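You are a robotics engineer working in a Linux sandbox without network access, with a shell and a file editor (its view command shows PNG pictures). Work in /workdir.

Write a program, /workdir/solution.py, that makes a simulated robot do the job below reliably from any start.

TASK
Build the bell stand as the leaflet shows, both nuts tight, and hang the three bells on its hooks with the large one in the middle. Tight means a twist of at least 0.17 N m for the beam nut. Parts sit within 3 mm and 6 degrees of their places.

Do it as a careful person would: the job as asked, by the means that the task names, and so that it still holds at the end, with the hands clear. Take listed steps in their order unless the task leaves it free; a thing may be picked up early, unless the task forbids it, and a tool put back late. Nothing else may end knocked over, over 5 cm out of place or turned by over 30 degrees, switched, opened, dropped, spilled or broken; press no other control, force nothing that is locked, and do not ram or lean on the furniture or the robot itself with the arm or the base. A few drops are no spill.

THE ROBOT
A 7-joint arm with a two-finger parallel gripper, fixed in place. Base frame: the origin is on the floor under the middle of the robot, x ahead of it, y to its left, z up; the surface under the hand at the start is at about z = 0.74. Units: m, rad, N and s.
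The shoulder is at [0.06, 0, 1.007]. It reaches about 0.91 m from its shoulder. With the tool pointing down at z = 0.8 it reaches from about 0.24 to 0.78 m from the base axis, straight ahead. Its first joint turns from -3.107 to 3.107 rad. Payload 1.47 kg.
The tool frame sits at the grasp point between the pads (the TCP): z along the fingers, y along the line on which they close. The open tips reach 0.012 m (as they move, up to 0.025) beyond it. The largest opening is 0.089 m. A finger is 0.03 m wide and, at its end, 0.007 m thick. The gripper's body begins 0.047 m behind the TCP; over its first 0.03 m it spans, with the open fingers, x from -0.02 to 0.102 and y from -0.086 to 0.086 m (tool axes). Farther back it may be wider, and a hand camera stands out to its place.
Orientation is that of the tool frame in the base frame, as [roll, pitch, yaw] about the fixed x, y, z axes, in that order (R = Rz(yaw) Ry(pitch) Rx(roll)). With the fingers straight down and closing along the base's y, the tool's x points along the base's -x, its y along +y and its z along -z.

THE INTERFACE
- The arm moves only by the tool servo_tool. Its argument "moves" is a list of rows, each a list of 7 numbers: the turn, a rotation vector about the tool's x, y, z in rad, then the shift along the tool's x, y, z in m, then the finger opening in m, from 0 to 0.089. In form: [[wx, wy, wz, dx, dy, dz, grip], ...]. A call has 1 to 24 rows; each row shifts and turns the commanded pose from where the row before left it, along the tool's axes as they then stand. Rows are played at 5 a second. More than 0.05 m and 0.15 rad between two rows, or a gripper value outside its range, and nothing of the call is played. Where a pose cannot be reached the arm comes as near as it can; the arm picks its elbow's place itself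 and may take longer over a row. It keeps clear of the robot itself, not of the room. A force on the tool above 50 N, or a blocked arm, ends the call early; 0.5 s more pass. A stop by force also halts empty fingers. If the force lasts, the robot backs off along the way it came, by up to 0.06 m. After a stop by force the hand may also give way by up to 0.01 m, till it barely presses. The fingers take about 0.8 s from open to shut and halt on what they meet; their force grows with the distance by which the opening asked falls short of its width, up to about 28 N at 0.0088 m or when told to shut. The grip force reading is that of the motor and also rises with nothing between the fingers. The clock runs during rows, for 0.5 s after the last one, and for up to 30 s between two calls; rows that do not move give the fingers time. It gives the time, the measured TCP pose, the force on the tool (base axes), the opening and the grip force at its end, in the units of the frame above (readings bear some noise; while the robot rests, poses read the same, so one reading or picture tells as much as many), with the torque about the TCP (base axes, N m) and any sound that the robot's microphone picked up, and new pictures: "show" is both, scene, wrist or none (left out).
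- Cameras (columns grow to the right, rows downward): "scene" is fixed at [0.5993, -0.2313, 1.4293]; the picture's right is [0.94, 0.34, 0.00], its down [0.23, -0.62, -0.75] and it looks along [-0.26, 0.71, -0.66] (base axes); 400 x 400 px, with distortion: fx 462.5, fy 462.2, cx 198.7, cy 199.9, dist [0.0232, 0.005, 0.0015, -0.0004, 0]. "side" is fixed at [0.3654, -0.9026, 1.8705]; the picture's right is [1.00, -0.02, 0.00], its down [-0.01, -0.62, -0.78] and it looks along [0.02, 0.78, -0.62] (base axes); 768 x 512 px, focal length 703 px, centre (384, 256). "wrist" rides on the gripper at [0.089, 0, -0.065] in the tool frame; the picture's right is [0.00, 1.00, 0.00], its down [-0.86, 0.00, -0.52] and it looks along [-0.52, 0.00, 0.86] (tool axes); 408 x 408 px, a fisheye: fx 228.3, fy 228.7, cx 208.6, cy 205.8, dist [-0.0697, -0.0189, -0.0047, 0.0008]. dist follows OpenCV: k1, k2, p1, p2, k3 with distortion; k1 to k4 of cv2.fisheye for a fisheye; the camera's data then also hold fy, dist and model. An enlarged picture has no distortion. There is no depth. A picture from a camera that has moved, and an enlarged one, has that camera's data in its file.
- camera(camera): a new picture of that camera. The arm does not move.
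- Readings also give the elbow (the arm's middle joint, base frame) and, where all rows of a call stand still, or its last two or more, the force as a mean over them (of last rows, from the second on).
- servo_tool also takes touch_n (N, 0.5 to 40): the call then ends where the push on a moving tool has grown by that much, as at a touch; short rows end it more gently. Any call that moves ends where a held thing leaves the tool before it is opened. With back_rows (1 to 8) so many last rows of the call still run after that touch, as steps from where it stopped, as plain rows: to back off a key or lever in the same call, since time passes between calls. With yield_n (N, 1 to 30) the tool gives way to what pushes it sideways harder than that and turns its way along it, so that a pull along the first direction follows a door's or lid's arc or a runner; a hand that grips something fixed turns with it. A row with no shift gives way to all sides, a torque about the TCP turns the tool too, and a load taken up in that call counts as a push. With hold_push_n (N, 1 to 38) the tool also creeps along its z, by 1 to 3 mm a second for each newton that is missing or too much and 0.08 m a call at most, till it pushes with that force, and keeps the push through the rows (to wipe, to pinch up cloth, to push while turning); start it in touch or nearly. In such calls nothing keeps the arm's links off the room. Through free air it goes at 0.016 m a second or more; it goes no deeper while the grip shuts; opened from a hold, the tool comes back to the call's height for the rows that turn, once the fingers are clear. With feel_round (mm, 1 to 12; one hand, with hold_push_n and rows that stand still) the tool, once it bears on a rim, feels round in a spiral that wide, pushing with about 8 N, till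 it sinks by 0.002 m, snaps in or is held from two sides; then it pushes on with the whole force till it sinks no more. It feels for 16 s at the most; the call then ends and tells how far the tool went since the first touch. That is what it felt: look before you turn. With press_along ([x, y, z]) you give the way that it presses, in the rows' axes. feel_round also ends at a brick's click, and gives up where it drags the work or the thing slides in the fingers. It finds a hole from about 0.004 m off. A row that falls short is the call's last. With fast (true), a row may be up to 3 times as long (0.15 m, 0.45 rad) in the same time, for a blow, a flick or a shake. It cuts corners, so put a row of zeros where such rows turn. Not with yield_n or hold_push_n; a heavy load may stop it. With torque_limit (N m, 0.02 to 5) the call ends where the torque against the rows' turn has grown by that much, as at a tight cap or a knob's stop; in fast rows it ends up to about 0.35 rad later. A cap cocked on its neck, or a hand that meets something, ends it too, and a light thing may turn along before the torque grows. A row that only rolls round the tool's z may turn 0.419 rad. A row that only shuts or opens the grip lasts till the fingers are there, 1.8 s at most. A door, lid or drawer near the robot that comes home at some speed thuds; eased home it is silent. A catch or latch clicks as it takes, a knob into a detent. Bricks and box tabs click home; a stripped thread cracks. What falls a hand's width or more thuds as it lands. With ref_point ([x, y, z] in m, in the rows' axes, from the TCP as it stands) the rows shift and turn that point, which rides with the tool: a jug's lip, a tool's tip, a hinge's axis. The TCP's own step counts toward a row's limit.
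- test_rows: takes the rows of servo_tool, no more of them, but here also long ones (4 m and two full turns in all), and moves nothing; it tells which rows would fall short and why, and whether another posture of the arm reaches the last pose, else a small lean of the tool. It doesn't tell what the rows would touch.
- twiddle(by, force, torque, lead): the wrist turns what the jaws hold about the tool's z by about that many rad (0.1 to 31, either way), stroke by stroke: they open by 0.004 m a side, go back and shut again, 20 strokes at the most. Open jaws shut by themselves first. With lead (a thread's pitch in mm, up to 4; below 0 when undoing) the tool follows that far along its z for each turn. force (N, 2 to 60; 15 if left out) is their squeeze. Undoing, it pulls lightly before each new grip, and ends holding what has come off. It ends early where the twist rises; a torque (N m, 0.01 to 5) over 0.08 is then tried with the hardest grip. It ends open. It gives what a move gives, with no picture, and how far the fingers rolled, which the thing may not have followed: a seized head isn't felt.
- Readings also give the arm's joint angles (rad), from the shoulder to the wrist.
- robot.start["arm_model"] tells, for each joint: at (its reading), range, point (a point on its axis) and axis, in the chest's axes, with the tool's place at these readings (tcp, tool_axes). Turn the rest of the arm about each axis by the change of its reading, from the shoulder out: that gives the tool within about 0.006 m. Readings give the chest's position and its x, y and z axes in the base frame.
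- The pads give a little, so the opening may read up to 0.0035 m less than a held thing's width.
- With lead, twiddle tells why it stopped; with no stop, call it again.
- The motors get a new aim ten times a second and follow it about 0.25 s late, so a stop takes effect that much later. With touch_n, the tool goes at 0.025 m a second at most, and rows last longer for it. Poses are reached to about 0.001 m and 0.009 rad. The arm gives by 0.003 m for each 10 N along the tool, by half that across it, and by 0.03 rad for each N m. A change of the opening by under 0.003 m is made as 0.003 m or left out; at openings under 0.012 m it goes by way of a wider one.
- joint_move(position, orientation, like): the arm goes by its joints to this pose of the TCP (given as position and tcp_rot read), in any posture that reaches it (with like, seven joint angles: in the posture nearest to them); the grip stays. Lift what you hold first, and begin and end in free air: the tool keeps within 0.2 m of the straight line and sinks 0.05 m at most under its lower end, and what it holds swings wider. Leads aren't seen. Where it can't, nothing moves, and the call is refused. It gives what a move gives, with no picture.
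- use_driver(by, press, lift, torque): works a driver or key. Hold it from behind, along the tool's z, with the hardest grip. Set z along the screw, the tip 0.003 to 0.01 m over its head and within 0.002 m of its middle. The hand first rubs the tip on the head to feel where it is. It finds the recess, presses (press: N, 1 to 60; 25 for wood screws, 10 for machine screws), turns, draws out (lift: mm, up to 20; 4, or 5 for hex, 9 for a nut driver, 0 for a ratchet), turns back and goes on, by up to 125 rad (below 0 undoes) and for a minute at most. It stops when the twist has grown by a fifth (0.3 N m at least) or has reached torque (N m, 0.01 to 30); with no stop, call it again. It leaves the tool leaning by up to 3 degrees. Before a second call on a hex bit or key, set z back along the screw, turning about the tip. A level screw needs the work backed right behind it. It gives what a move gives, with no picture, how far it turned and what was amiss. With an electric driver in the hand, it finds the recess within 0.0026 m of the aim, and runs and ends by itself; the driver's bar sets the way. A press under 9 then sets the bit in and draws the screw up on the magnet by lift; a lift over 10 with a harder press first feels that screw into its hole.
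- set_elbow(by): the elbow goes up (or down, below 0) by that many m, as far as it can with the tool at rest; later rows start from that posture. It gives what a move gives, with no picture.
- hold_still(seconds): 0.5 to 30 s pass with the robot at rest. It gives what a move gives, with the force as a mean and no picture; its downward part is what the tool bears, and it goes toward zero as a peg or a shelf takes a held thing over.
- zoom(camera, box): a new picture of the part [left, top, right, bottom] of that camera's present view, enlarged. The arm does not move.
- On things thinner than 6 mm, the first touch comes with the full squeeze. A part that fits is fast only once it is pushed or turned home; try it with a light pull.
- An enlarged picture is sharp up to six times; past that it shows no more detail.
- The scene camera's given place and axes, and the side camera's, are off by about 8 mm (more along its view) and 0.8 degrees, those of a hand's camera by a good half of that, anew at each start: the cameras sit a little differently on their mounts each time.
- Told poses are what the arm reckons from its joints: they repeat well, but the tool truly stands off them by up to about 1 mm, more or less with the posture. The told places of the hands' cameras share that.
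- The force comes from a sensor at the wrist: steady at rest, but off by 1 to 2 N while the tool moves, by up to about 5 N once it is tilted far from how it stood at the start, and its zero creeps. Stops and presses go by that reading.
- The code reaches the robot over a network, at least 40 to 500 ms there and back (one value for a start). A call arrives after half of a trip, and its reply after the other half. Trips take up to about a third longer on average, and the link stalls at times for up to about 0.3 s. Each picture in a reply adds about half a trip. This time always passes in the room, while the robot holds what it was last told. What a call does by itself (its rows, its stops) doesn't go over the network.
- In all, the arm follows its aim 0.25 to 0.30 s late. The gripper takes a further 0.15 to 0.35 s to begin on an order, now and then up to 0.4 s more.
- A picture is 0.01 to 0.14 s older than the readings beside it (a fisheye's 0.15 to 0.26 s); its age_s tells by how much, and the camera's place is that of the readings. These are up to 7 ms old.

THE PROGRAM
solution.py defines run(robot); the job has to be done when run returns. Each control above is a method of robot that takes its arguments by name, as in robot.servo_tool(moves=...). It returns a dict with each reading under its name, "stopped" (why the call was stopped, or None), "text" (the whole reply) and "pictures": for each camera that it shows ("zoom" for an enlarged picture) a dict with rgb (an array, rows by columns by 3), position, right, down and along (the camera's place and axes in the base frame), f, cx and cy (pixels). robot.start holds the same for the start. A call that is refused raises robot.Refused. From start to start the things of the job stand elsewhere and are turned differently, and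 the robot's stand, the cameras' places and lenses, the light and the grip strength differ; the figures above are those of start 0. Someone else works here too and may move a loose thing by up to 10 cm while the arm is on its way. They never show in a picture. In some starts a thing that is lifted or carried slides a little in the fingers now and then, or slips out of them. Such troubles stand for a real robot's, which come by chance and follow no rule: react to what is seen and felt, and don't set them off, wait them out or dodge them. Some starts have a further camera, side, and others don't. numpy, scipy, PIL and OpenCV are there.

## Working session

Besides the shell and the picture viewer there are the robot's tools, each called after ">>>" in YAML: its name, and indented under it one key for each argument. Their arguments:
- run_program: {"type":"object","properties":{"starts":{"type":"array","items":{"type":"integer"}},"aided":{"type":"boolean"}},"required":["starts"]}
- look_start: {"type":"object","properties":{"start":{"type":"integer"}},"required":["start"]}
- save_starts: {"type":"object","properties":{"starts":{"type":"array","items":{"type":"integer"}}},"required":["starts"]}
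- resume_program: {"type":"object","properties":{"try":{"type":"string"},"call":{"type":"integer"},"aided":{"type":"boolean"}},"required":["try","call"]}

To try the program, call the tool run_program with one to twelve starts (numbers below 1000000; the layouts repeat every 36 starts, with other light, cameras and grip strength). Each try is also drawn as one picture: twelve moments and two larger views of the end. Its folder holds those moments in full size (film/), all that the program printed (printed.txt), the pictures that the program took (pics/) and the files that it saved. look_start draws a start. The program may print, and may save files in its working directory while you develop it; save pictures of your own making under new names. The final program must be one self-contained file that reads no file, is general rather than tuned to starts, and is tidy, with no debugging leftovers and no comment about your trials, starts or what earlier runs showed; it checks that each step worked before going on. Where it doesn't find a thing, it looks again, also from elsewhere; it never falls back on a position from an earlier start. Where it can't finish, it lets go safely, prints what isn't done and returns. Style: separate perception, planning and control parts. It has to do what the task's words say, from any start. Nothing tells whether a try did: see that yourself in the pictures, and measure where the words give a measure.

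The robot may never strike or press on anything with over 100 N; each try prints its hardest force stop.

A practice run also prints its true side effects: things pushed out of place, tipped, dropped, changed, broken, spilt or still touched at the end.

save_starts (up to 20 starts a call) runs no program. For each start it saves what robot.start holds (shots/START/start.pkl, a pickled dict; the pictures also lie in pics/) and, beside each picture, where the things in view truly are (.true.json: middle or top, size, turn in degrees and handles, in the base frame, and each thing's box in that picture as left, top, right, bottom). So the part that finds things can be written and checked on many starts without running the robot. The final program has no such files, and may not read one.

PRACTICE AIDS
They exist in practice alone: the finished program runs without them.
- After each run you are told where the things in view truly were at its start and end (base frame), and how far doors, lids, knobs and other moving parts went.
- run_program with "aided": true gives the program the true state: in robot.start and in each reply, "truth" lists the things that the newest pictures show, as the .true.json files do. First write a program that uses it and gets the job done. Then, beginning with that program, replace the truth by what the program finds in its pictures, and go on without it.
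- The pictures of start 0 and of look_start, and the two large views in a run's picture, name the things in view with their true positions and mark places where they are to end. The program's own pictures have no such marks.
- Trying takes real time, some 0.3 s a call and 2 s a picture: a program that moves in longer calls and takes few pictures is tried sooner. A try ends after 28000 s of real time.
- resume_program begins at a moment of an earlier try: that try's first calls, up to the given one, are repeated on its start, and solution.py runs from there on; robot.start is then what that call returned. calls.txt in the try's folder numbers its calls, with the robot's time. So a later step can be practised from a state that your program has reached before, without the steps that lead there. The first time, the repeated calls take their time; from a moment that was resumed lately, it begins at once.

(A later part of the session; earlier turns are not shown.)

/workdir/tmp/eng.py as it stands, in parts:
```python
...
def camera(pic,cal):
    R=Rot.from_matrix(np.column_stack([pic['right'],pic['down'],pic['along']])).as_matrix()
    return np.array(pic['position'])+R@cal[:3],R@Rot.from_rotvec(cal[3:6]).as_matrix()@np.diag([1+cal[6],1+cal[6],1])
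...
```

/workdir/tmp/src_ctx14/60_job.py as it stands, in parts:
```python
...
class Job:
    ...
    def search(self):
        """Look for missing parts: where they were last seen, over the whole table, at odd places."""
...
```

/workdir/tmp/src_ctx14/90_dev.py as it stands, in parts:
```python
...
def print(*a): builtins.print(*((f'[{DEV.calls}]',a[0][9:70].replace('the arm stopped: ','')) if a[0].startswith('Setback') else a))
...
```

View /workdir/runs/050_start155/film.png

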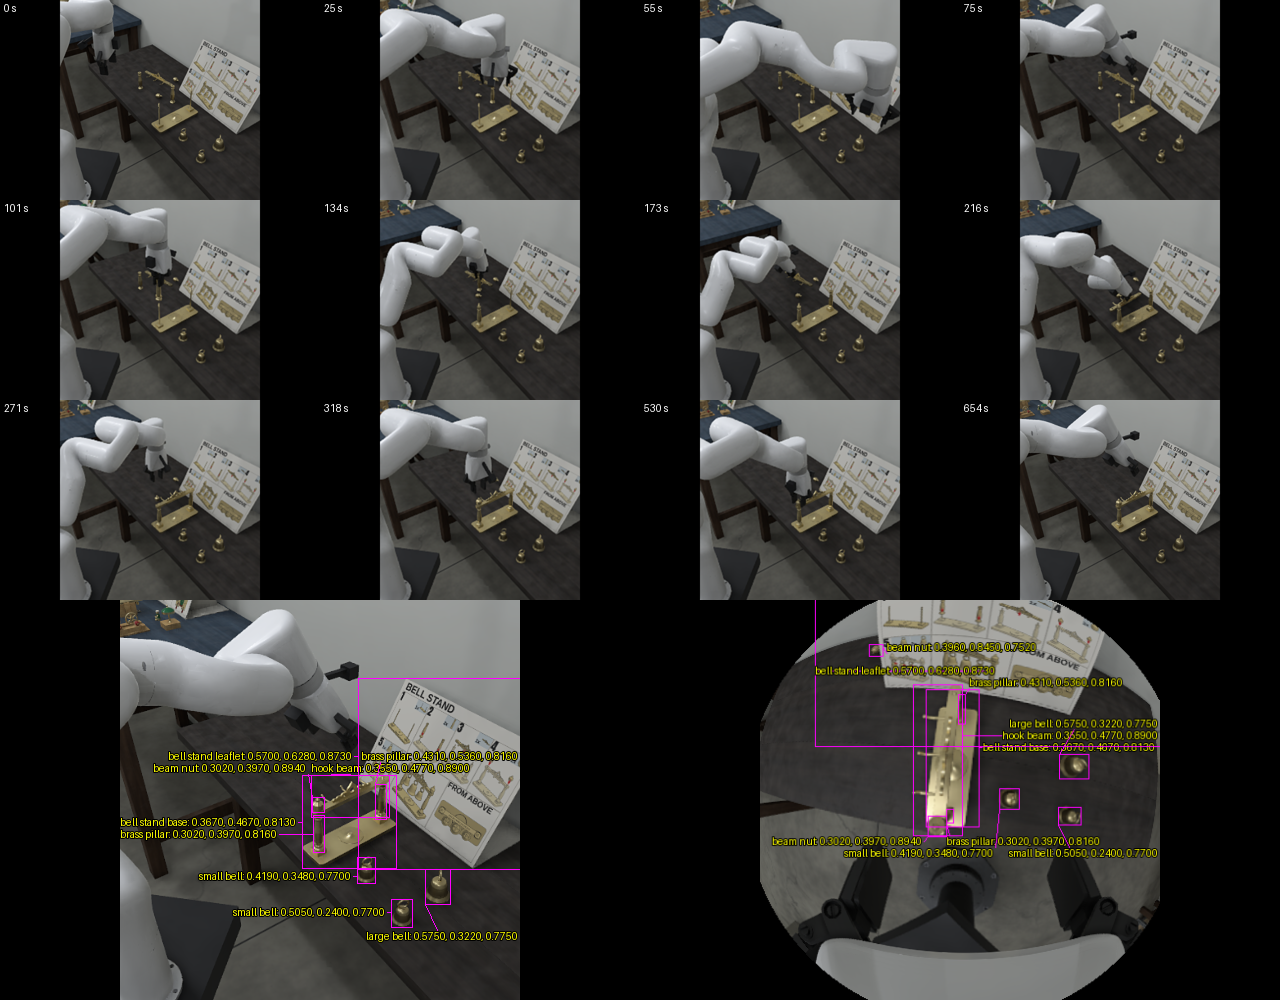

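```bash
cd /workdir && python3 tools/mont.py tmp/a.png 3 1 runs/050_start155/pics/{279_wrist,280_zoom,289_wrist,290_zoom,295_zoom,305_wrist}.png; cat runs/050_start155/pics/280_zoom.json | head -c 900; cat src/20_models.py | sed -n 180,471p
```

```text
{"position": [0.286, 0.7543, 0.9212], "right": [0.6971, -0.717, -0.0004], "down": [-0.6789, -0.6601, -0.3214], "along": [0.2302, 0.2243, -0.9469], "f": 1480.7, "cx": 201.0, "cy": 215.8, "age_s": 0.201}    @property
    def lies_plainly(self):
        """Whether it stands, or lies on its side in the usual way."""
        return min(abs(self.tip - tip) for tip in self.shape.tips[:2]) < 5 * DEG

    @property
    def bottom(self):
        """The height at which it rests."""
        return self.pose[2, 3] if self.tip < 2 * DEG else apply(self.pose, self.shape.vertices)[:, 2].min()


class Solid:
    """A convex body, as the planes of its faces."""

    def __init__(self, corners):
        planes = np.unique(ConvexHull(corners).equations.round(6), axis=0)
        self.normals, self.offsets = planes[:, :3], planes[:, 3]

    def distance(self, points):
        """A lower bound of each point's distance from the body."""
        return (points @ self.normals.T + self.offsets).max(-1)

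    def hides(self, eye, points):
        """Whether the body is in the line of sight from the eye to each point."""
        start, rate = self.normals @ eye + self.offsets, (points - eye) @ self.normals.T
        with np.errstate(divide="ignore", invalid="ignore"):
            crossing = -start / rate
        enter = np.where(rate < 0, crossing, 0).max(1).clip(0)
        leave = np.where(rate >= 0, crossing, 1).min(1).clip(None, 1)
        return enter < leave


LEAFLET_WIDTH, LEAFLET_DEPTH, LEAFLET_HEIGHT, LEAFLET_LEAN = 0.42, 0.193, 0.265, 0.14


def leaflet_solid(pose, margin=0.0):
    """The propped-up leaflet. Its frame is at the middle of its front edge, x toward the back."""
    side = [(-margin, 0), (LEAFLET_LEAN - margin, LEAFLET_HEIGHT + margin),
            (LEAFLET_DEPTH + margin, LEAFLET_HEIGHT + margin), (LEAFLET_DEPTH + margin, 0)]
    half = LEAFLET_WIDTH / 2 + margin
    return Solid(apply(pose, [(x, y, z) for x, z in side for y in (-half, half)]))


OPEN = 0.089


def fingertip(opening):
    """How far the fingers reach beyond the TCP; their links swing as they close."""
    return np.sqrt(0.055 ** 2 - (0.0355 - (OPEN - opening) / 2) ** 2) - 0.030


def hand_boxes(opening):
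    """Boxes round the hand in the tool frame, as (box, low or high corner, axis)."""
    tip, y = fingertip(opening) / MM, opening / 2 / MM
    finger = [[(-15, y, tip - 37), (15, y + 7, tip)],
              [(-15, y + 2, tip - 37), (15, y + 12.5, tip - 10)],
              [(-16, y + 3, tip - 50), (16, y + 22, tip - 32)],
              [(-16, y + 3, tip - 68), (16, y + 36, tip - 46)],
              [(-8, 30, -88), (8, min(y + 50, 87), tip - 55)]]
    other = [[(x0, -y1, z0), (x1, -y0, z1)] for (x0, y0, z0), (x1, y1, z1) in finger]
    body = [[(-25, -52, -85), (25, 52, -47)], [(-38, -52, -155), (38, 52, -85)],
            [(-56, -18, -120), (-30, 18, -68)]]
    camera = [[(30, -7, -125), (75, 7, -80)], [(64, -18, -98), (112, 18, -50)]]
    return np.array(finger + other + body + camera) * MM


def box_corners(boxes):
    return np.stack([boxes[:, pick, (0, 1, 2)] for pick in itertools.product((0, 1), repeat=3)], 1)


@functools.lru_cache(None)
def hand_points(opening):
    """Points over the hand, with the corners of the fingertips first."""
    corners = box_corners(hand_boxes(opening))
    return np.vstack([corners[0], corners[5], *corners, surface_points(corners, 15 * MM)])


class Arm:
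    """The arm's kinematics.

    Postures are planned well within the limits, with the elbow up; on the far left it swings
    away from the robot's mast.
    """

    LOW = np.array([-2.4, -0.85, -0.1, 0.6, -2.4, -1.2, -2.85])
    HIGH = np.array([1.7, 1.7, 0.6, 3.08, 2.4, 2.5, 2.85])
    EASY_LOW = np.array([-2.0, -0.3, -0.1, 0.95, -1.6, -0.8, -2.1])
    EASY_HIGH = np.array([1.7, 1.4, 0.4, 2.6, 1.6, 2.1, 2.1])

    def __init__(self, start):
        model = start["arm_model"]
        chest = frame(np.array(start["chest axes"]).T, start["chest position"])
        self.rest, self.points = np.array(model["at"]), apply(chest, model["point"])
        self.axes = np.array([unit(chest[:3, :3] @ axis) for axis in model["axis"]])
        axes = Rotation.from_matrix(np.array(model["tool_axes"]).T).as_matrix()
        self.tool = chest @ frame(axes, model["tcp"])
        self.shoulder = self.points[0]
        self.offsets = np.zeros(7)  # how far the joints truly stand off their readings
        self.home = self.solve([hand_pose(self.shoulder + (0.42, 0, 0.12), 0)])[0][0]

    def forward(self, joints):
        """For each row of joint angles the tool's pose, and the joints' points and axes."""
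        moved = np.tile(np.eye(4), (len(joints), 1, 1))
        step, points, axes = moved.copy(), [], []
        for point, axis, angles in zip(self.points, self.axes, (joints - self.rest).T):
            points.append(moved[:, :3, :3] @ point + moved[:, :3, 3])
            axes.append(moved[:, :3, :3] @ axis)
            step[:, :3, :3] = Rotation.from_rotvec(np.outer(angles, axis)).as_matrix()
            step[:, :3, 3] = point - step[:, :3, :3] @ point
            moved = moved @ step
        return moved @ self.tool, np.stack(points, 1), np.stack(axes, 1)

    def amend(self, tool, joints, sign=1):
        """The true pose for a told one near a posture; with sign -1, the told for a true one."""
        told, true = self.forward(np.array([joints, joints + sign * self.offsets]))[0]
        return frame(true[:3, :3] @ told[:3, :3].T @ tool[:3, :3], (tool + true - told)[:3, 3])

    def solve(self, tools):
        """For each tool pose a posture and its strain, which is infinite where there is none."""
        tools = np.asarray(tools).reshape(-1, 4, 4)
        wrists = tools[:, :3, 3] - 0.22 * tools[:, :3, 2] - self.shoulder
        joints = np.tile([0, 0.1, 0, 1.7, 0, 1.1, 0], (len(tools), 1))
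        joints[:, 0] = np.arctan2(wrists[:, 1], wrists[:, 0])
        joints[:, 2] = np.maximum(joints[:, 0] - 1.35, 0)
        joints[:, 6] = wrap(joints[:, 0] - np.arctan2(tools[:, 1, 0] + tools[:, 0, 1],
                                                      tools[:, 0, 0] - tools[:, 1, 1]))
        strain = np.full(len(tools), np.inf)
        active = np.flatnonzero(np.linalg.norm(wrists, axis=1) < 0.76)
        for _ in range(22):
            if not len(active):
                break
            now, points, axes = self.forward(joints[active])
            turn = Rotation.from_matrix(tools[active, :3, :3] @ now[:, :3, :3].swapaxes(1, 2))
            miss = np.hstack([tools[active, :3, 3] - now[:, :3, 3], 0.3 * turn.as_rotvec()])
            slopes = np.dstack([np.cross(axes, now[:, None, :3, 3] - points), 0.3 * axes])
            slopes[:, 2] = 0
            normal = slopes.swapaxes(1, 2) @ slopes + 1e-4 * np.eye(6)
            step = (slopes @ np.linalg.solve(normal, miss[..., None]))[..., 0]
            joints[active] += step / np.maximum(np.abs(step).max(1, keepdims=True) / 0.4, 1)
            done = np.linalg.norm(miss, axis=1) < 0.2 * MM
            if done.any():
                strain[active[done]] = 1e-3 / np.linalg.eigvalsh(normal[done])[:, 0]
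            active = active[~done]
        joints[:, 6] = wrap(joints[:, 6])
        within = ((joints > self.LOW) & (joints < self.HIGH)).all(1) & (strain < 3)
        strain += 3 * np.maximum(self.EASY_LOW - joints, joints - self.EASY_HIGH).clip(0).sum(1)
        return joints, np.where(within, strain, np.inf)

    def home_near(self, joints):
        """A posture high over the table, on the bearing and with about the roll of another."""
        return np.array([joints[0], self.home[1], joints[2], *self.home[3:6], np.clip(joints[6], -2.4, 2.4)])

    def links(self, joints):
        """Centres and radii of spheres round the forearm and the wrist."""
        tools, points, _ = self.forward(joints)
        elbow, wrist, flange = points[:, 3], points[:, 5], points[:, 6]
        centres = [elbow + share * (wrist - elbow) for share in (0.2, 0.4, 0.6, 0.8, 1)]
        centres += [flange + depth * tools[:, :3, 2] for depth in (-0.09, -0.05, -0.01)]
        return np.stack(centres, 1), np.array([0.08, 0.075, 0.07, 0.075, 0.08, 0.058, 0.052, 0.046])


Seat = namedtuple("Seat", "name kind x")
STEPS = [[Seat("first pillar", "pillar", -ROD_OFFSET), Seat("second pillar", "pillar", ROD_OFFSET)],
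         [Seat("beam", "beam", 0.0)],
         [Seat("first nut", "nut", -ROD_OFFSET), Seat("second nut", "nut", ROD_OFFSET)],
         [Seat("large bell", "large bell", 0.0), Seat("first small bell", "small bell", -HOOK_SPACING),
          Seat("second small bell", "small bell", HOOK_SPACING)]]
SEAT_HEIGHT = {"pillar": BLOCK_TOP, "beam": BLOCK_TOP + PILLAR_HEIGHT,
               "nut": BLOCK_TOP + PILLAR_HEIGHT + BEAM_HEIGHT}
RING_PATH = np.array([(0, -88, 8), (0, -37, 8), (0, -27, 3), (0, -27, -3.5)]) * MM  # beam's frame


class Scene:
    """What is known of the table and of the things on it and in the hand."""

    def __init__(self):
        self.table = 0.74
        self.leaflet = self.wall = None  # their poses
        self.ground = None  # a Solid over that part of the table where things have stood
        self.parts = []
        self.held = self.grip = None  # the part in the hand, and its pose in the tool frame
        self.last_seen = {}  # for a kind, where one of it was when it went missing

    def first(self, kind):
        return next((part for part in self.parts if part.kind == kind), None)

    def in_seat(self, seat):
        return next((part for part in self.parts if part.seat == seat), None)

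    def stand(self):
        return [part for part in self.parts if part.seat or part.kind == "base"]

    def loose(self):
        return [part for part in self.parts if part not in self.stand() and part is not self.held]

    def besides(self, part):
        return [other for other in self.parts if other not in part.members]

    def missing(self):
        return [kind for kind in KIT if sum(part.kind == kind for part in self.parts) < KIT[kind]]

    def lose(self, part):
        """Strike a part off the list of those whose places are known."""
        self.parts.remove(part)
        self.last_seen[part.kind] = part.centre

    def open_seats(self):
        """The empty seats of the first step that is not done."""
        steps = ([seat for seat in step if not self.in_seat(seat)] for step in STEPS)
        return next((seats for seats in steps if seats), [])

    def slack_nuts(self):
        return [part for part in self.stand() if part.kind == "nut" and not part.tight]

    def twist(self, bell):
        """How far a hanging bell's ring is turned out of line with the beam."""
        return wrap(2 * (azimuth(bell.pose[:3, 0]) - azimuth(self.first("beam").pose[:3, 0]))) / 2

    def askew_bells(self):
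        return [part for part in self.stand()
                if part.kind in BELLS and abs(self.twist(part)) > 2.5 * DEG and part.corrections < 3]

    def undone(self):
        return ([f"tightening the {nut.seat.name}" for nut in self.slack_nuts()]
                + [f"the {seat.name}" for seat in itertools.chain(*STEPS) if not self.in_seat(seat)])

    def whole_stand(self):
        """The base and all that is built on it, as one part."""
        base, members = self.first("base"), self.stand()
        placed = [(inverse(base.pose) @ part.pose, part.shape) for part in members]
        pieces = [apply(pose, piece * MM) / MM for pose, shape in placed for piece in shape.pieces]
        points = np.vstack([apply(pose, shape.points) for pose, shape in placed])
        shape = Shape(pieces, [(0, 0, 360, 3)], skirt=base.shape.skirt, faint=SEAT_HEIGHT["beam"],
                      points=points)
        return Part("base", base.pose, shape, members)

    def move_base(self, pose):
        """Set the base's pose; what is built on it goes along."""
        change = pose @ inverse(self.first("base").pose)
        for part in self.stand():
            part.pose = change @ part.pose

    def mark_ground(self):
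        corners = [(x, y * LEAFLET_WIDTH / 2, 0) for x in (0, LEAFLET_DEPTH) for y in (-1, 1)]
        points = np.vstack([apply(self.leaflet, corners)] + [part.points for part in self.parts])
        self.ground = Solid(np.vstack([points * (1, 1, 0), points * (1, 1, 0) + 2 * Z]))

    def off_plate(self, points):
        """How far points are outside the base plate's rim, seen from above."""
        return (np.abs(apply(inverse(self.first("base").pose), points)[:, :2]) - PLATE_HALVES).max(1)

    def by_plate(self, part):
        return self.off_plate(part.points).min() < 0.01

    def landing_spots(self, kind, middle, radius):
        """The points round a place on which a thing may have come to rest."""
        steps = np.arange(-radius, radius, 4 * MM)
        spots = np.array([(x, y, self.table) for x in steps for y in steps if np.hypot(x, y) < radius])
        spots += middle * (1, 1, 0)
        spots = spots[leaflet_solid(self.leaflet).distance(spots + 0.01 * Z) > 0]
        if kind != "base":
            spots[:, 2] += PLATE_TOP * np.clip(0.5 - self.off_plate(spots) / 0.02, 0, 1)
        if kind == "nut" and self.first("beam") in self.stand():
            ledge = [(x, 0, BEAM_HEIGHT) for x in np.arange(-110, 110, 3) * MM if abs(x) > 0.06]
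            spots = np.vstack([spots, apply(self.first("beam").pose, ledge)])
        return spots

    def settled(self, part):
        """A part's pose, set level and onto the table or the plate where it is nearly so."""
        level = Part(part.kind, tipped(part.pose, 0) if part.tip < 2.5 * DEG else part.pose, part.shape)
        gap = min((floor - level.bottom for floor in (self.table, self.table + PLATE_TOP)), key=abs)
        return shift(gap * Z) @ level.pose if abs(gap) < 3 * MM else level.pose

    def is_seated(self, pose, seat):
        """Whether a part at a pose is in a seat; a nut may still be high on its thread."""
        misses = apply(pose - self.seat_pose(seat), np.outer([0.5, 1.5], SHAPES[seat.kind].centre * Z))
        if seat.kind == "nut":
            misses[:, 2] -= np.clip(misses[:, 2], 0, THREAD)
        return np.linalg.norm(misses, axis=1).max() < (6 if seat.kind in BELLS else 3.5) * MM

    def seat_pose(self, seat):
        """A part's pose in a seat, but for any turn about its own z."""
        if seat.kind in BELLS:
            ring = RING_PATH[-1] + seat.x * X
            return self.first("beam").pose @ shift(ring - RING_HEIGHT[seat.kind] * Z)
        return self.first("base").pose @ shift([seat.x, 0, SEAT_HEIGHT[seat.kind]])

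    def way_in(self, seat):
        """The offsets from a seat through which its part comes in, from free air on."""
        if seat.kind in BELLS:
            return (RING_PATH - RING_PATH[-1]) @ self.first("beam").pose[:3, :3].T
        return np.outer([ROD_TOP - SEAT_HEIGHT[seat.kind] + 22 * MM, 0], Z)
```

View /workdir/tmp/a.png

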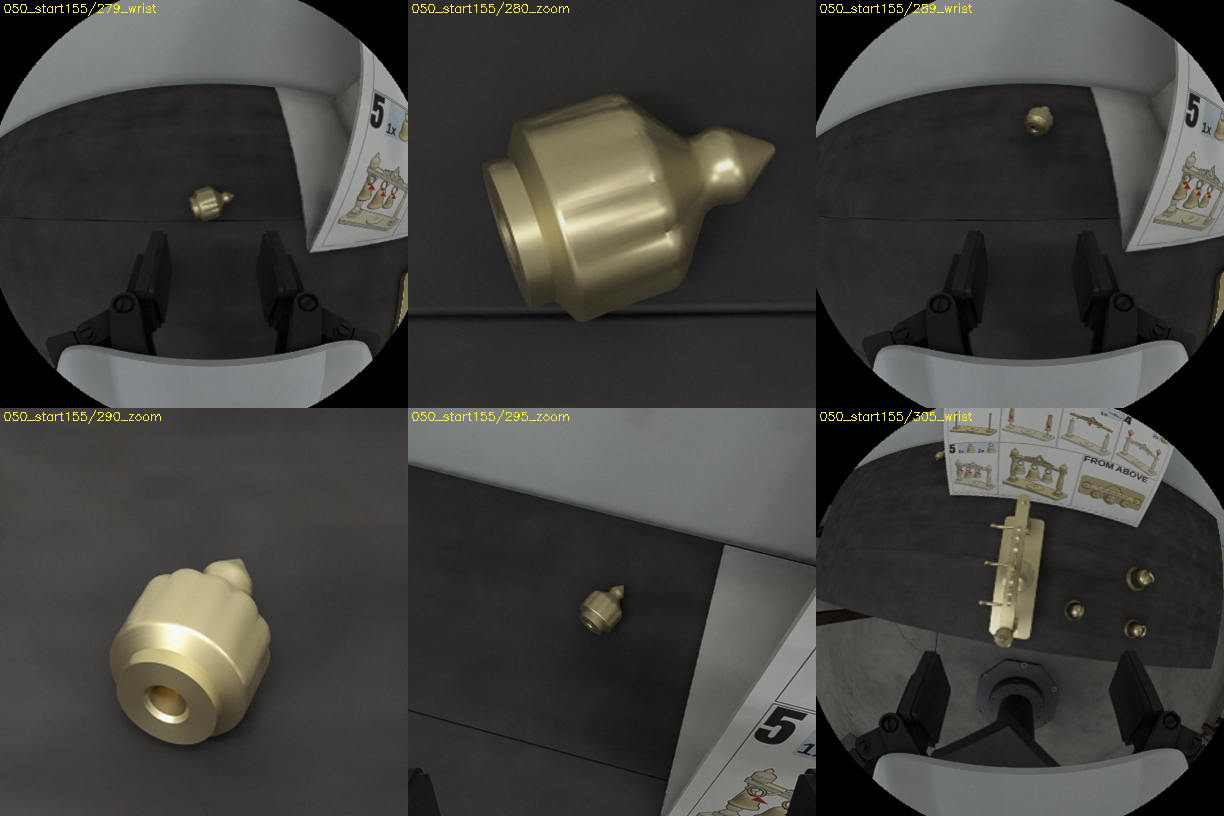

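```bash
cd /workdir && for f in runs/0[2-4]*/log.txt; do awk -v f=$(basename $(dirname $f)) '/PLAN nut.*drag/{p=$0; n=0; next} p&&/raise|STEP/{print f, substr(p,1,110), "=>", substr($0,1,70); p=""}' $f; done | tail -50
```

```text
023_start18 [437 869s] PLAN nut [0.218 0.617 0.75 ] drag 34 lean 0 -> [0.214 0.603 0.759] lean 0 cost 4.7 3.0s => [452 898s] STEP  ['second nut']
023_start18 [452 898s] PLAN nut [0.219 0.621 0.75 ] drag 34 lean 0 -> [0.215 0.607 0.759] lean 0 cost 4.4 3.2s => [465 922s] STEP  ['second nut']
023_start18 [465 922s] PLAN nut [0.22  0.622 0.75 ] drag 34 lean 0 -> [0.216 0.608 0.759] lean 0 cost 4.4 3.2s => [478 946s] STEP  ['second nut']
023_start18 [478 946s] PLAN nut [0.222 0.627 0.751] drag 34 lean 0 -> [0.218 0.613 0.759] lean 0 cost 4.5 3.0s => [491 969s] STEP  ['second nut']
023_start18 [491 969s] PLAN nut [0.223 0.63  0.75 ] drag 34 lean 0 -> [0.218 0.616 0.759] lean 0 cost 4.5 3.1s => [504 992s] STEP  ['second nut']
023_start18 [504 992s] PLAN nut [0.223 0.632 0.75 ] drag 34 lean 0 -> [0.219 0.618 0.759] lean 0 cost 4.6 2.8s => [517 1015s] STEP  ['second nut']
023_start18 [517 1015s] PLAN nut [0.224 0.634 0.75 ] drag 34 lean 0 -> [0.22  0.596 0.759] lean 0 cost 4.6 3.2s => [530 1039s] STEP  ['second nut']
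023_start18 [530 1039s] PLAN nut [0.225 0.612 0.75 ] drag 34 lean 0 -> [0.22  0.598 0.759] lean 0 cost 4.4 3.1s => [543 1062s] STEP  ['second nut']
023_start18 [543 1062s] PLAN nut [0.225 0.614 0.75 ] drag 34 lean 0 -> [0.221 0.6   0.759] lean 0 cost 4.4 3.1s => [556 1086s] STEP  ['second nut']
023_start18 [556 1086s] PLAN nut [0.226 0.616 0.749] drag 34 lean 0 -> [0.222 0.603 0.759] lean 0 cost 4.4 3.3s => [569 1109s] STEP  ['second nut']
023_start18 [569 1109s] PLAN nut [0.226 0.618 0.75 ] drag 34 lean 0 -> [0.222 0.605 0.759] lean 0 cost 4.4 3.0s => [582 1132s] STEP  ['second nut']
023_start18 [582 1132s] PLAN nut [0.226 0.621 0.75 ] drag 34 lean 0 -> [0.222 0.607 0.759] lean 0 cost 4.4 3.1s => [595 1155s] STEP  ['second nut']
023_start18 [595 1155s] PLAN nut [0.227 0.623 0.749] drag 34 lean 0 -> [0.223 0.609 0.759] lean 0 cost 4.4 3.1s => [608 1178s] STEP  ['second nut']
023_start18 [608 1178s] PLAN nut [0.227 0.625 0.75 ] drag 34 lean 0 -> [0.223 0.611 0.759] lean 0 cost 4.5 3.2s => [621 1202s] STEP  ['second nut']
023_start18 [621 1202s] PLAN nut [0.228 0.627 0.749] drag 34 lean 0 -> [0.224 0.613 0.759] lean 0 cost 4.5 3.0s => [634 1225s] STEP  ['second nut']
023_start18 [634 1225s] PLAN nut [0.229 0.629 0.75 ] drag 34 lean 0 -> [0.225 0.616 0.759] lean 0 cost 4.6 3.2s => [647 1249s] STEP  ['second nut']
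023_start18 [647 1249s] PLAN nut [0.23  0.631 0.75 ] drag 34 lean 0 -> [0.226 0.618 0.759] lean 0 cost 4.6 3.2s => [660 1272s] STEP  ['second nut']
023_start18 [660 1272s] PLAN nut [0.23  0.634 0.75 ] drag 34 lean 0 -> [0.226 0.595 0.759] lean 0 cost 4.8 3.3s => [673 1296s] STEP  ['second nut']
023_start18 [673 1296s] PLAN nut [0.231 0.611 0.75 ] drag 34 lean 20 -> [0.227 0.597 0.759] lean 20 cost 4.9 3.4s => [686 1321s] STEP  ['second nut']
023_start18 [686 1321s] PLAN nut [0.234 0.618 0.751] drag 34 lean 20 -> [0.229 0.604 0.759] lean 20 cost 4.8 3.3s => [699 1345s] STEP  ['second nut']
023_start18 [699 1345s] PLAN nut [0.236 0.624 0.751] drag 34 lean 20 -> [0.232 0.61  0.759] lean 20 cost 4.9 3.3s => [712 1370s] STEP  ['second nut']
024_start11 [246 587s] PLAN nut [0.328 0.794 0.751] drag 34 lean 50 -> [0.222 0.635 0.752] lean 50 cost 12.6 0.2s => [262 619s] STEP  ['second nut']
024_start19 [349 892s] PLAN nut [0.54  0.353 0.75 ] drag 34 lean 20 -> [0.503 0.369 0.759] lean 20 cost 5.2 3.1s => [363 925s] STEP  ['second nut']
024_start19 [363 925s] PLAN nut [0.517 0.377 0.75 ] drag 34 lean 0 -> [0.505 0.369 0.759] lean 0 cost 4.4 2.9s => [376 950s] STEP  ['second nut']
024_start19 [376 950s] PLAN nut [0.519 0.378 0.75 ] drag 34 lean 20 -> [0.507 0.37  0.759] lean 20 cost 4.8 2.6s => [389 975s] STEP  ['second nut']
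024_start20 [320 690s] PLAN nut [0.458 0.438 0.75 ] drag 34 lean 0 -> [0.461 0.477 0.759] lean 0 cost 4.9 3.3s => [334 717s] STEP  ['second nut']
024_start23 [291 707s] PLAN nut [0.012 0.562 0.75 ] drag 34 lean 0 -> [0.091 0.551 0.759] lean 0 cost 5.3 2.2s => [305 737s] STEP  ['first nut']
024_start25 [187 394s] PLAN nut [0.591 0.146 0.75 ] drag 34 lean 20 -> [0.608 0.146 0.752] lean 20 cost 9.8 2.8s => [204 430s] STEP  ['first nut', 'second nut']
026_start47 [243 571s] PLAN nut [0.326 0.793 0.752] drag 34 lean 50 -> [0.216 0.682 0.752] lean 50 cost 13.2 0.4s => [258 599s] STEP  ['second nut']
027_start25 [180 345s] PLAN nut [0.595 0.147 0.752] drag 34 lean 0 -> [0.61  0.139 0.753] lean 0 cost 9.2 3.4s => [196 378s] STEP  ['first nut', 'second nut']
027_start48 [246 622s] PLAN nut [0.602 0.298 0.751] drag 34 lean 35 -> [0.561 0.412 0.752] lean 35 cost 8.8 2.2s => [261 651s] STEP  ['first nut']
029_start58 [639 1229s] PLAN nut [0.189 0.608 0.757] drag 34 lean 20 -> [0.19  0.608 0.774] lean 20 cost 7.1 3.4s => [653 1256s] STEP  ['second nut']
029_start58 [653 1256s] PLAN nut [0.189 0.607 0.757] drag 34 lean 0 -> [0.189 0.608 0.774] lean 0 cost 6.4 4.6s => [666 1279s] STEP  ['second nut']
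029_start58 [666 1279s] PLAN nut [0.189 0.607 0.757] drag 34 lean 0 -> [0.189 0.608 0.774] lean 0 cost 7.6 4.0s => [680 1306s] STEP  ['second nut']
029_start58 [702 1336s] PLAN nut [0.189 0.607 0.757] drag 34 lean 20 -> [0.189 0.608 0.774] lean 20 cost 7.2 3.7s => [716 1361s] STEP  ['second nut']
033_start83 [264 577s] PLAN nut [0.325 0.796 0.751] drag 34 lean 50 -> [0.212 0.682 0.752] lean 50 cost 12.8 0.4s => [279 603s] STEP  ['second nut']
033_start84 [239 588s] PLAN nut [0.602 0.296 0.751] drag 34 lean 20 -> [0.544 0.411 0.752] lean 20 cost 10.6 2.1s => [255 619s] STEP  ['first nut']
038_start119 [235 638s] PLAN nut [0.326 0.794 0.751] drag 34 lean 50 -> [0.214 0.68  0.752] lean 50 cost 13.1 0.4s => [250 668s] STEP  ['second nut']
038_start120 [230 336s] PLAN nut [0.601 0.296 0.752] drag 34 lean 20 -> [0.547 0.412 0.753] lean 20 cost 8.8 4.9s => [245 370s] STEP  ['first nut', 'second nut']
046_start70 [252 0s] PLAN nut [0.275 0.822 0.752] drag 27 lean 64 -> [0.11  0.638 0.753] lean 64 cost 17.8 1.7s => [268 474s] STEP  ['second nut']
047_start106 [277 664s] PLAN nut [0.272 0.821 0.752] drag 27 lean 64 -> [0.108 0.637 0.753] lean 64 cost 17.2 1.8s => [293 702s] STEP  ['second nut']
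```

```bash
cd /workdir && python3 - <<'E'
import glob,re,numpy as np
for f in sorted(glob.glob('runs/0[2-4]*/log.txt')):
    L=open(f).read().split('\n'); plan=None; miss=None
    for l in L:
        m=re.search(r'PLAN (.*?) \[(.*?)\] (drag)? ?(\d+)',l)
        if m:
            pos=np.array([float(x) for x in m[2].replace(',',' ').split()])
            if miss and miss[0]==m[1]:
                d=np.linalg.norm((pos-miss[1])[:2])
                if 0.02<d<0.13:
                    print(f.split('/')[1],miss[0],miss[2],miss[3],'r %.3f -> %.3f  d %.3f'%(np.hypot(miss[1][0]-.06,miss[1][1]),np.hypot(pos[0]-.06,pos[1]),d)); miss=None
            plan=(m[1],pos,m[3],m[4])
        if 'raise the fingers missed' in l: miss=plan
E
```

```text
024_start11 small bell None 26 r 0.501 -> 0.450  d 0.076
024_start19 nut None 25 r 0.623 -> 0.701  d 0.078
024_start21 nut None 25 r 0.427 -> 0.455  d 0.085
024_start23 nut None 25 r 0.485 -> 0.564  d 0.085
025_start16 small bell None 26 r 0.399 -> 0.337  d 0.081
026_start37 nut None 25 r 0.343 -> 0.300  d 0.058
026_start43 nut None 25 r 0.654 -> 0.688  d 0.065
026_start47 large bell None 26 r 0.607 -> 0.647  d 0.081
027_start52 large bell None 26 r 0.299 -> 0.240  d 0.089
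029_start38 nut None 25 r 0.637 -> 0.615  d 0.081
030_start80 beam None 4 r 0.648 -> 0.669  d 0.119
033_start86 nut None 25 r 0.521 -> 0.615  d 0.097
033_start89 nut None 25 r 0.447 -> 0.492  d 0.050
033_start92 large bell None 26 r 0.275 -> 0.366  d 0.093
038_start122 nut None 25 r 0.630 -> 0.601  d 0.063
040_start125 nut None 25 r 0.493 -> 0.461  d 0.057
047_start105 nut None 25 r 0.472 -> 0.495  d 0.070
```

```bash
cd /workdir && cat > solution.py <<'E'
def run(robot):
    def nuts(r):
        return [(t["centre"], t.get("yaw")) for t in r.get("truth") or [] if t["name"] == "beam nut"]
    print("before closing", robot.start["position"], robot.start["gripper_width"])
    r = robot.camera(camera="wrist")
    print(nuts(r))
    robot.servo_tool(moves=[[0, 0, 0, 0, 0, 0, 0.0]] * 3, show="none")
    r = robot.hold_still(seconds=0.5)
    print("after closing", r["gripper_width"], nuts(robot.camera(camera="wrist")))
E
```

```text
(no output)
```

>>> resume_program:
  try: "050_start155"
  call: 243
  aided: true

```text
start 155: the program ran to its end; ended at 568 s after 4 calls; force stops 0; side effects: none; picture: runs/051_start155/film.png
truly, at the start (base frame, m): bell stand base middle [0.367, 0.467, 0.813], turned -133.0 degrees; hook beam middle [0.209, 0.79, 0.762], turned -34.0 degrees; brass pillar middle [0.138, 0.694, 0.792], turned -172.0 degrees; brass pillar middle [0.334, 0.598, 0.792], turned 140.0 degrees; small bell middle [0.505, 0.24, 0.77], turned -151.0 degrees; large bell middle [0.575, 0.322, 0.775], turned 95.0 degrees; small bell middle [0.419, 0.348, 0.77], turned 33.0 degrees; beam nut middle [0.257, 0.626, 0.752], turned 4.0 degrees; beam nut middle [0.326, 0.794, 0.752], turned -26.0 degrees
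truly, at the end (base frame, m): bell stand base middle [0.367, 0.467, 0.813], turned -133.0 degrees; hook beam middle [0.355, 0.477, 0.89], turned -133.0 degrees; brass pillar middle [0.431, 0.536, 0.816], turned 161.0 degrees; brass pillar middle [0.302, 0.397, 0.816], turned 128.0 degrees; small bell middle [0.505, 0.24, 0.77], turned -151.0 degrees; large bell middle [0.575, 0.322, 0.775], turned 95.0 degrees; small bell middle [0.419, 0.348, 0.77], turned 33.0 degrees; beam nut middle [0.302, 0.397, 0.894], turned -105.0 degrees; beam nut middle [0.396, 0.845, 0.752], turned 112.0 degrees; bell stand leaflet middle [0.57, 0.628, 0.873], turned -45.0 degrees
before closing [0.3199, 0.7875, 0.7687] 0.0479
[([0.302, 0.397, 0.894], -105.0), ([0.396, 0.845, 0.752], 112.0)]
after closing 0.0 [([0.302, 0.397, 0.894], -105.0), ([0.396, 0.845, 0.752], 112.0)]
```

```bash
cd /workdir && cp tmp/solution_048.py solution.py && cmp solution.py runs/050_start155/solution.py && echo same
```

```text
same
```

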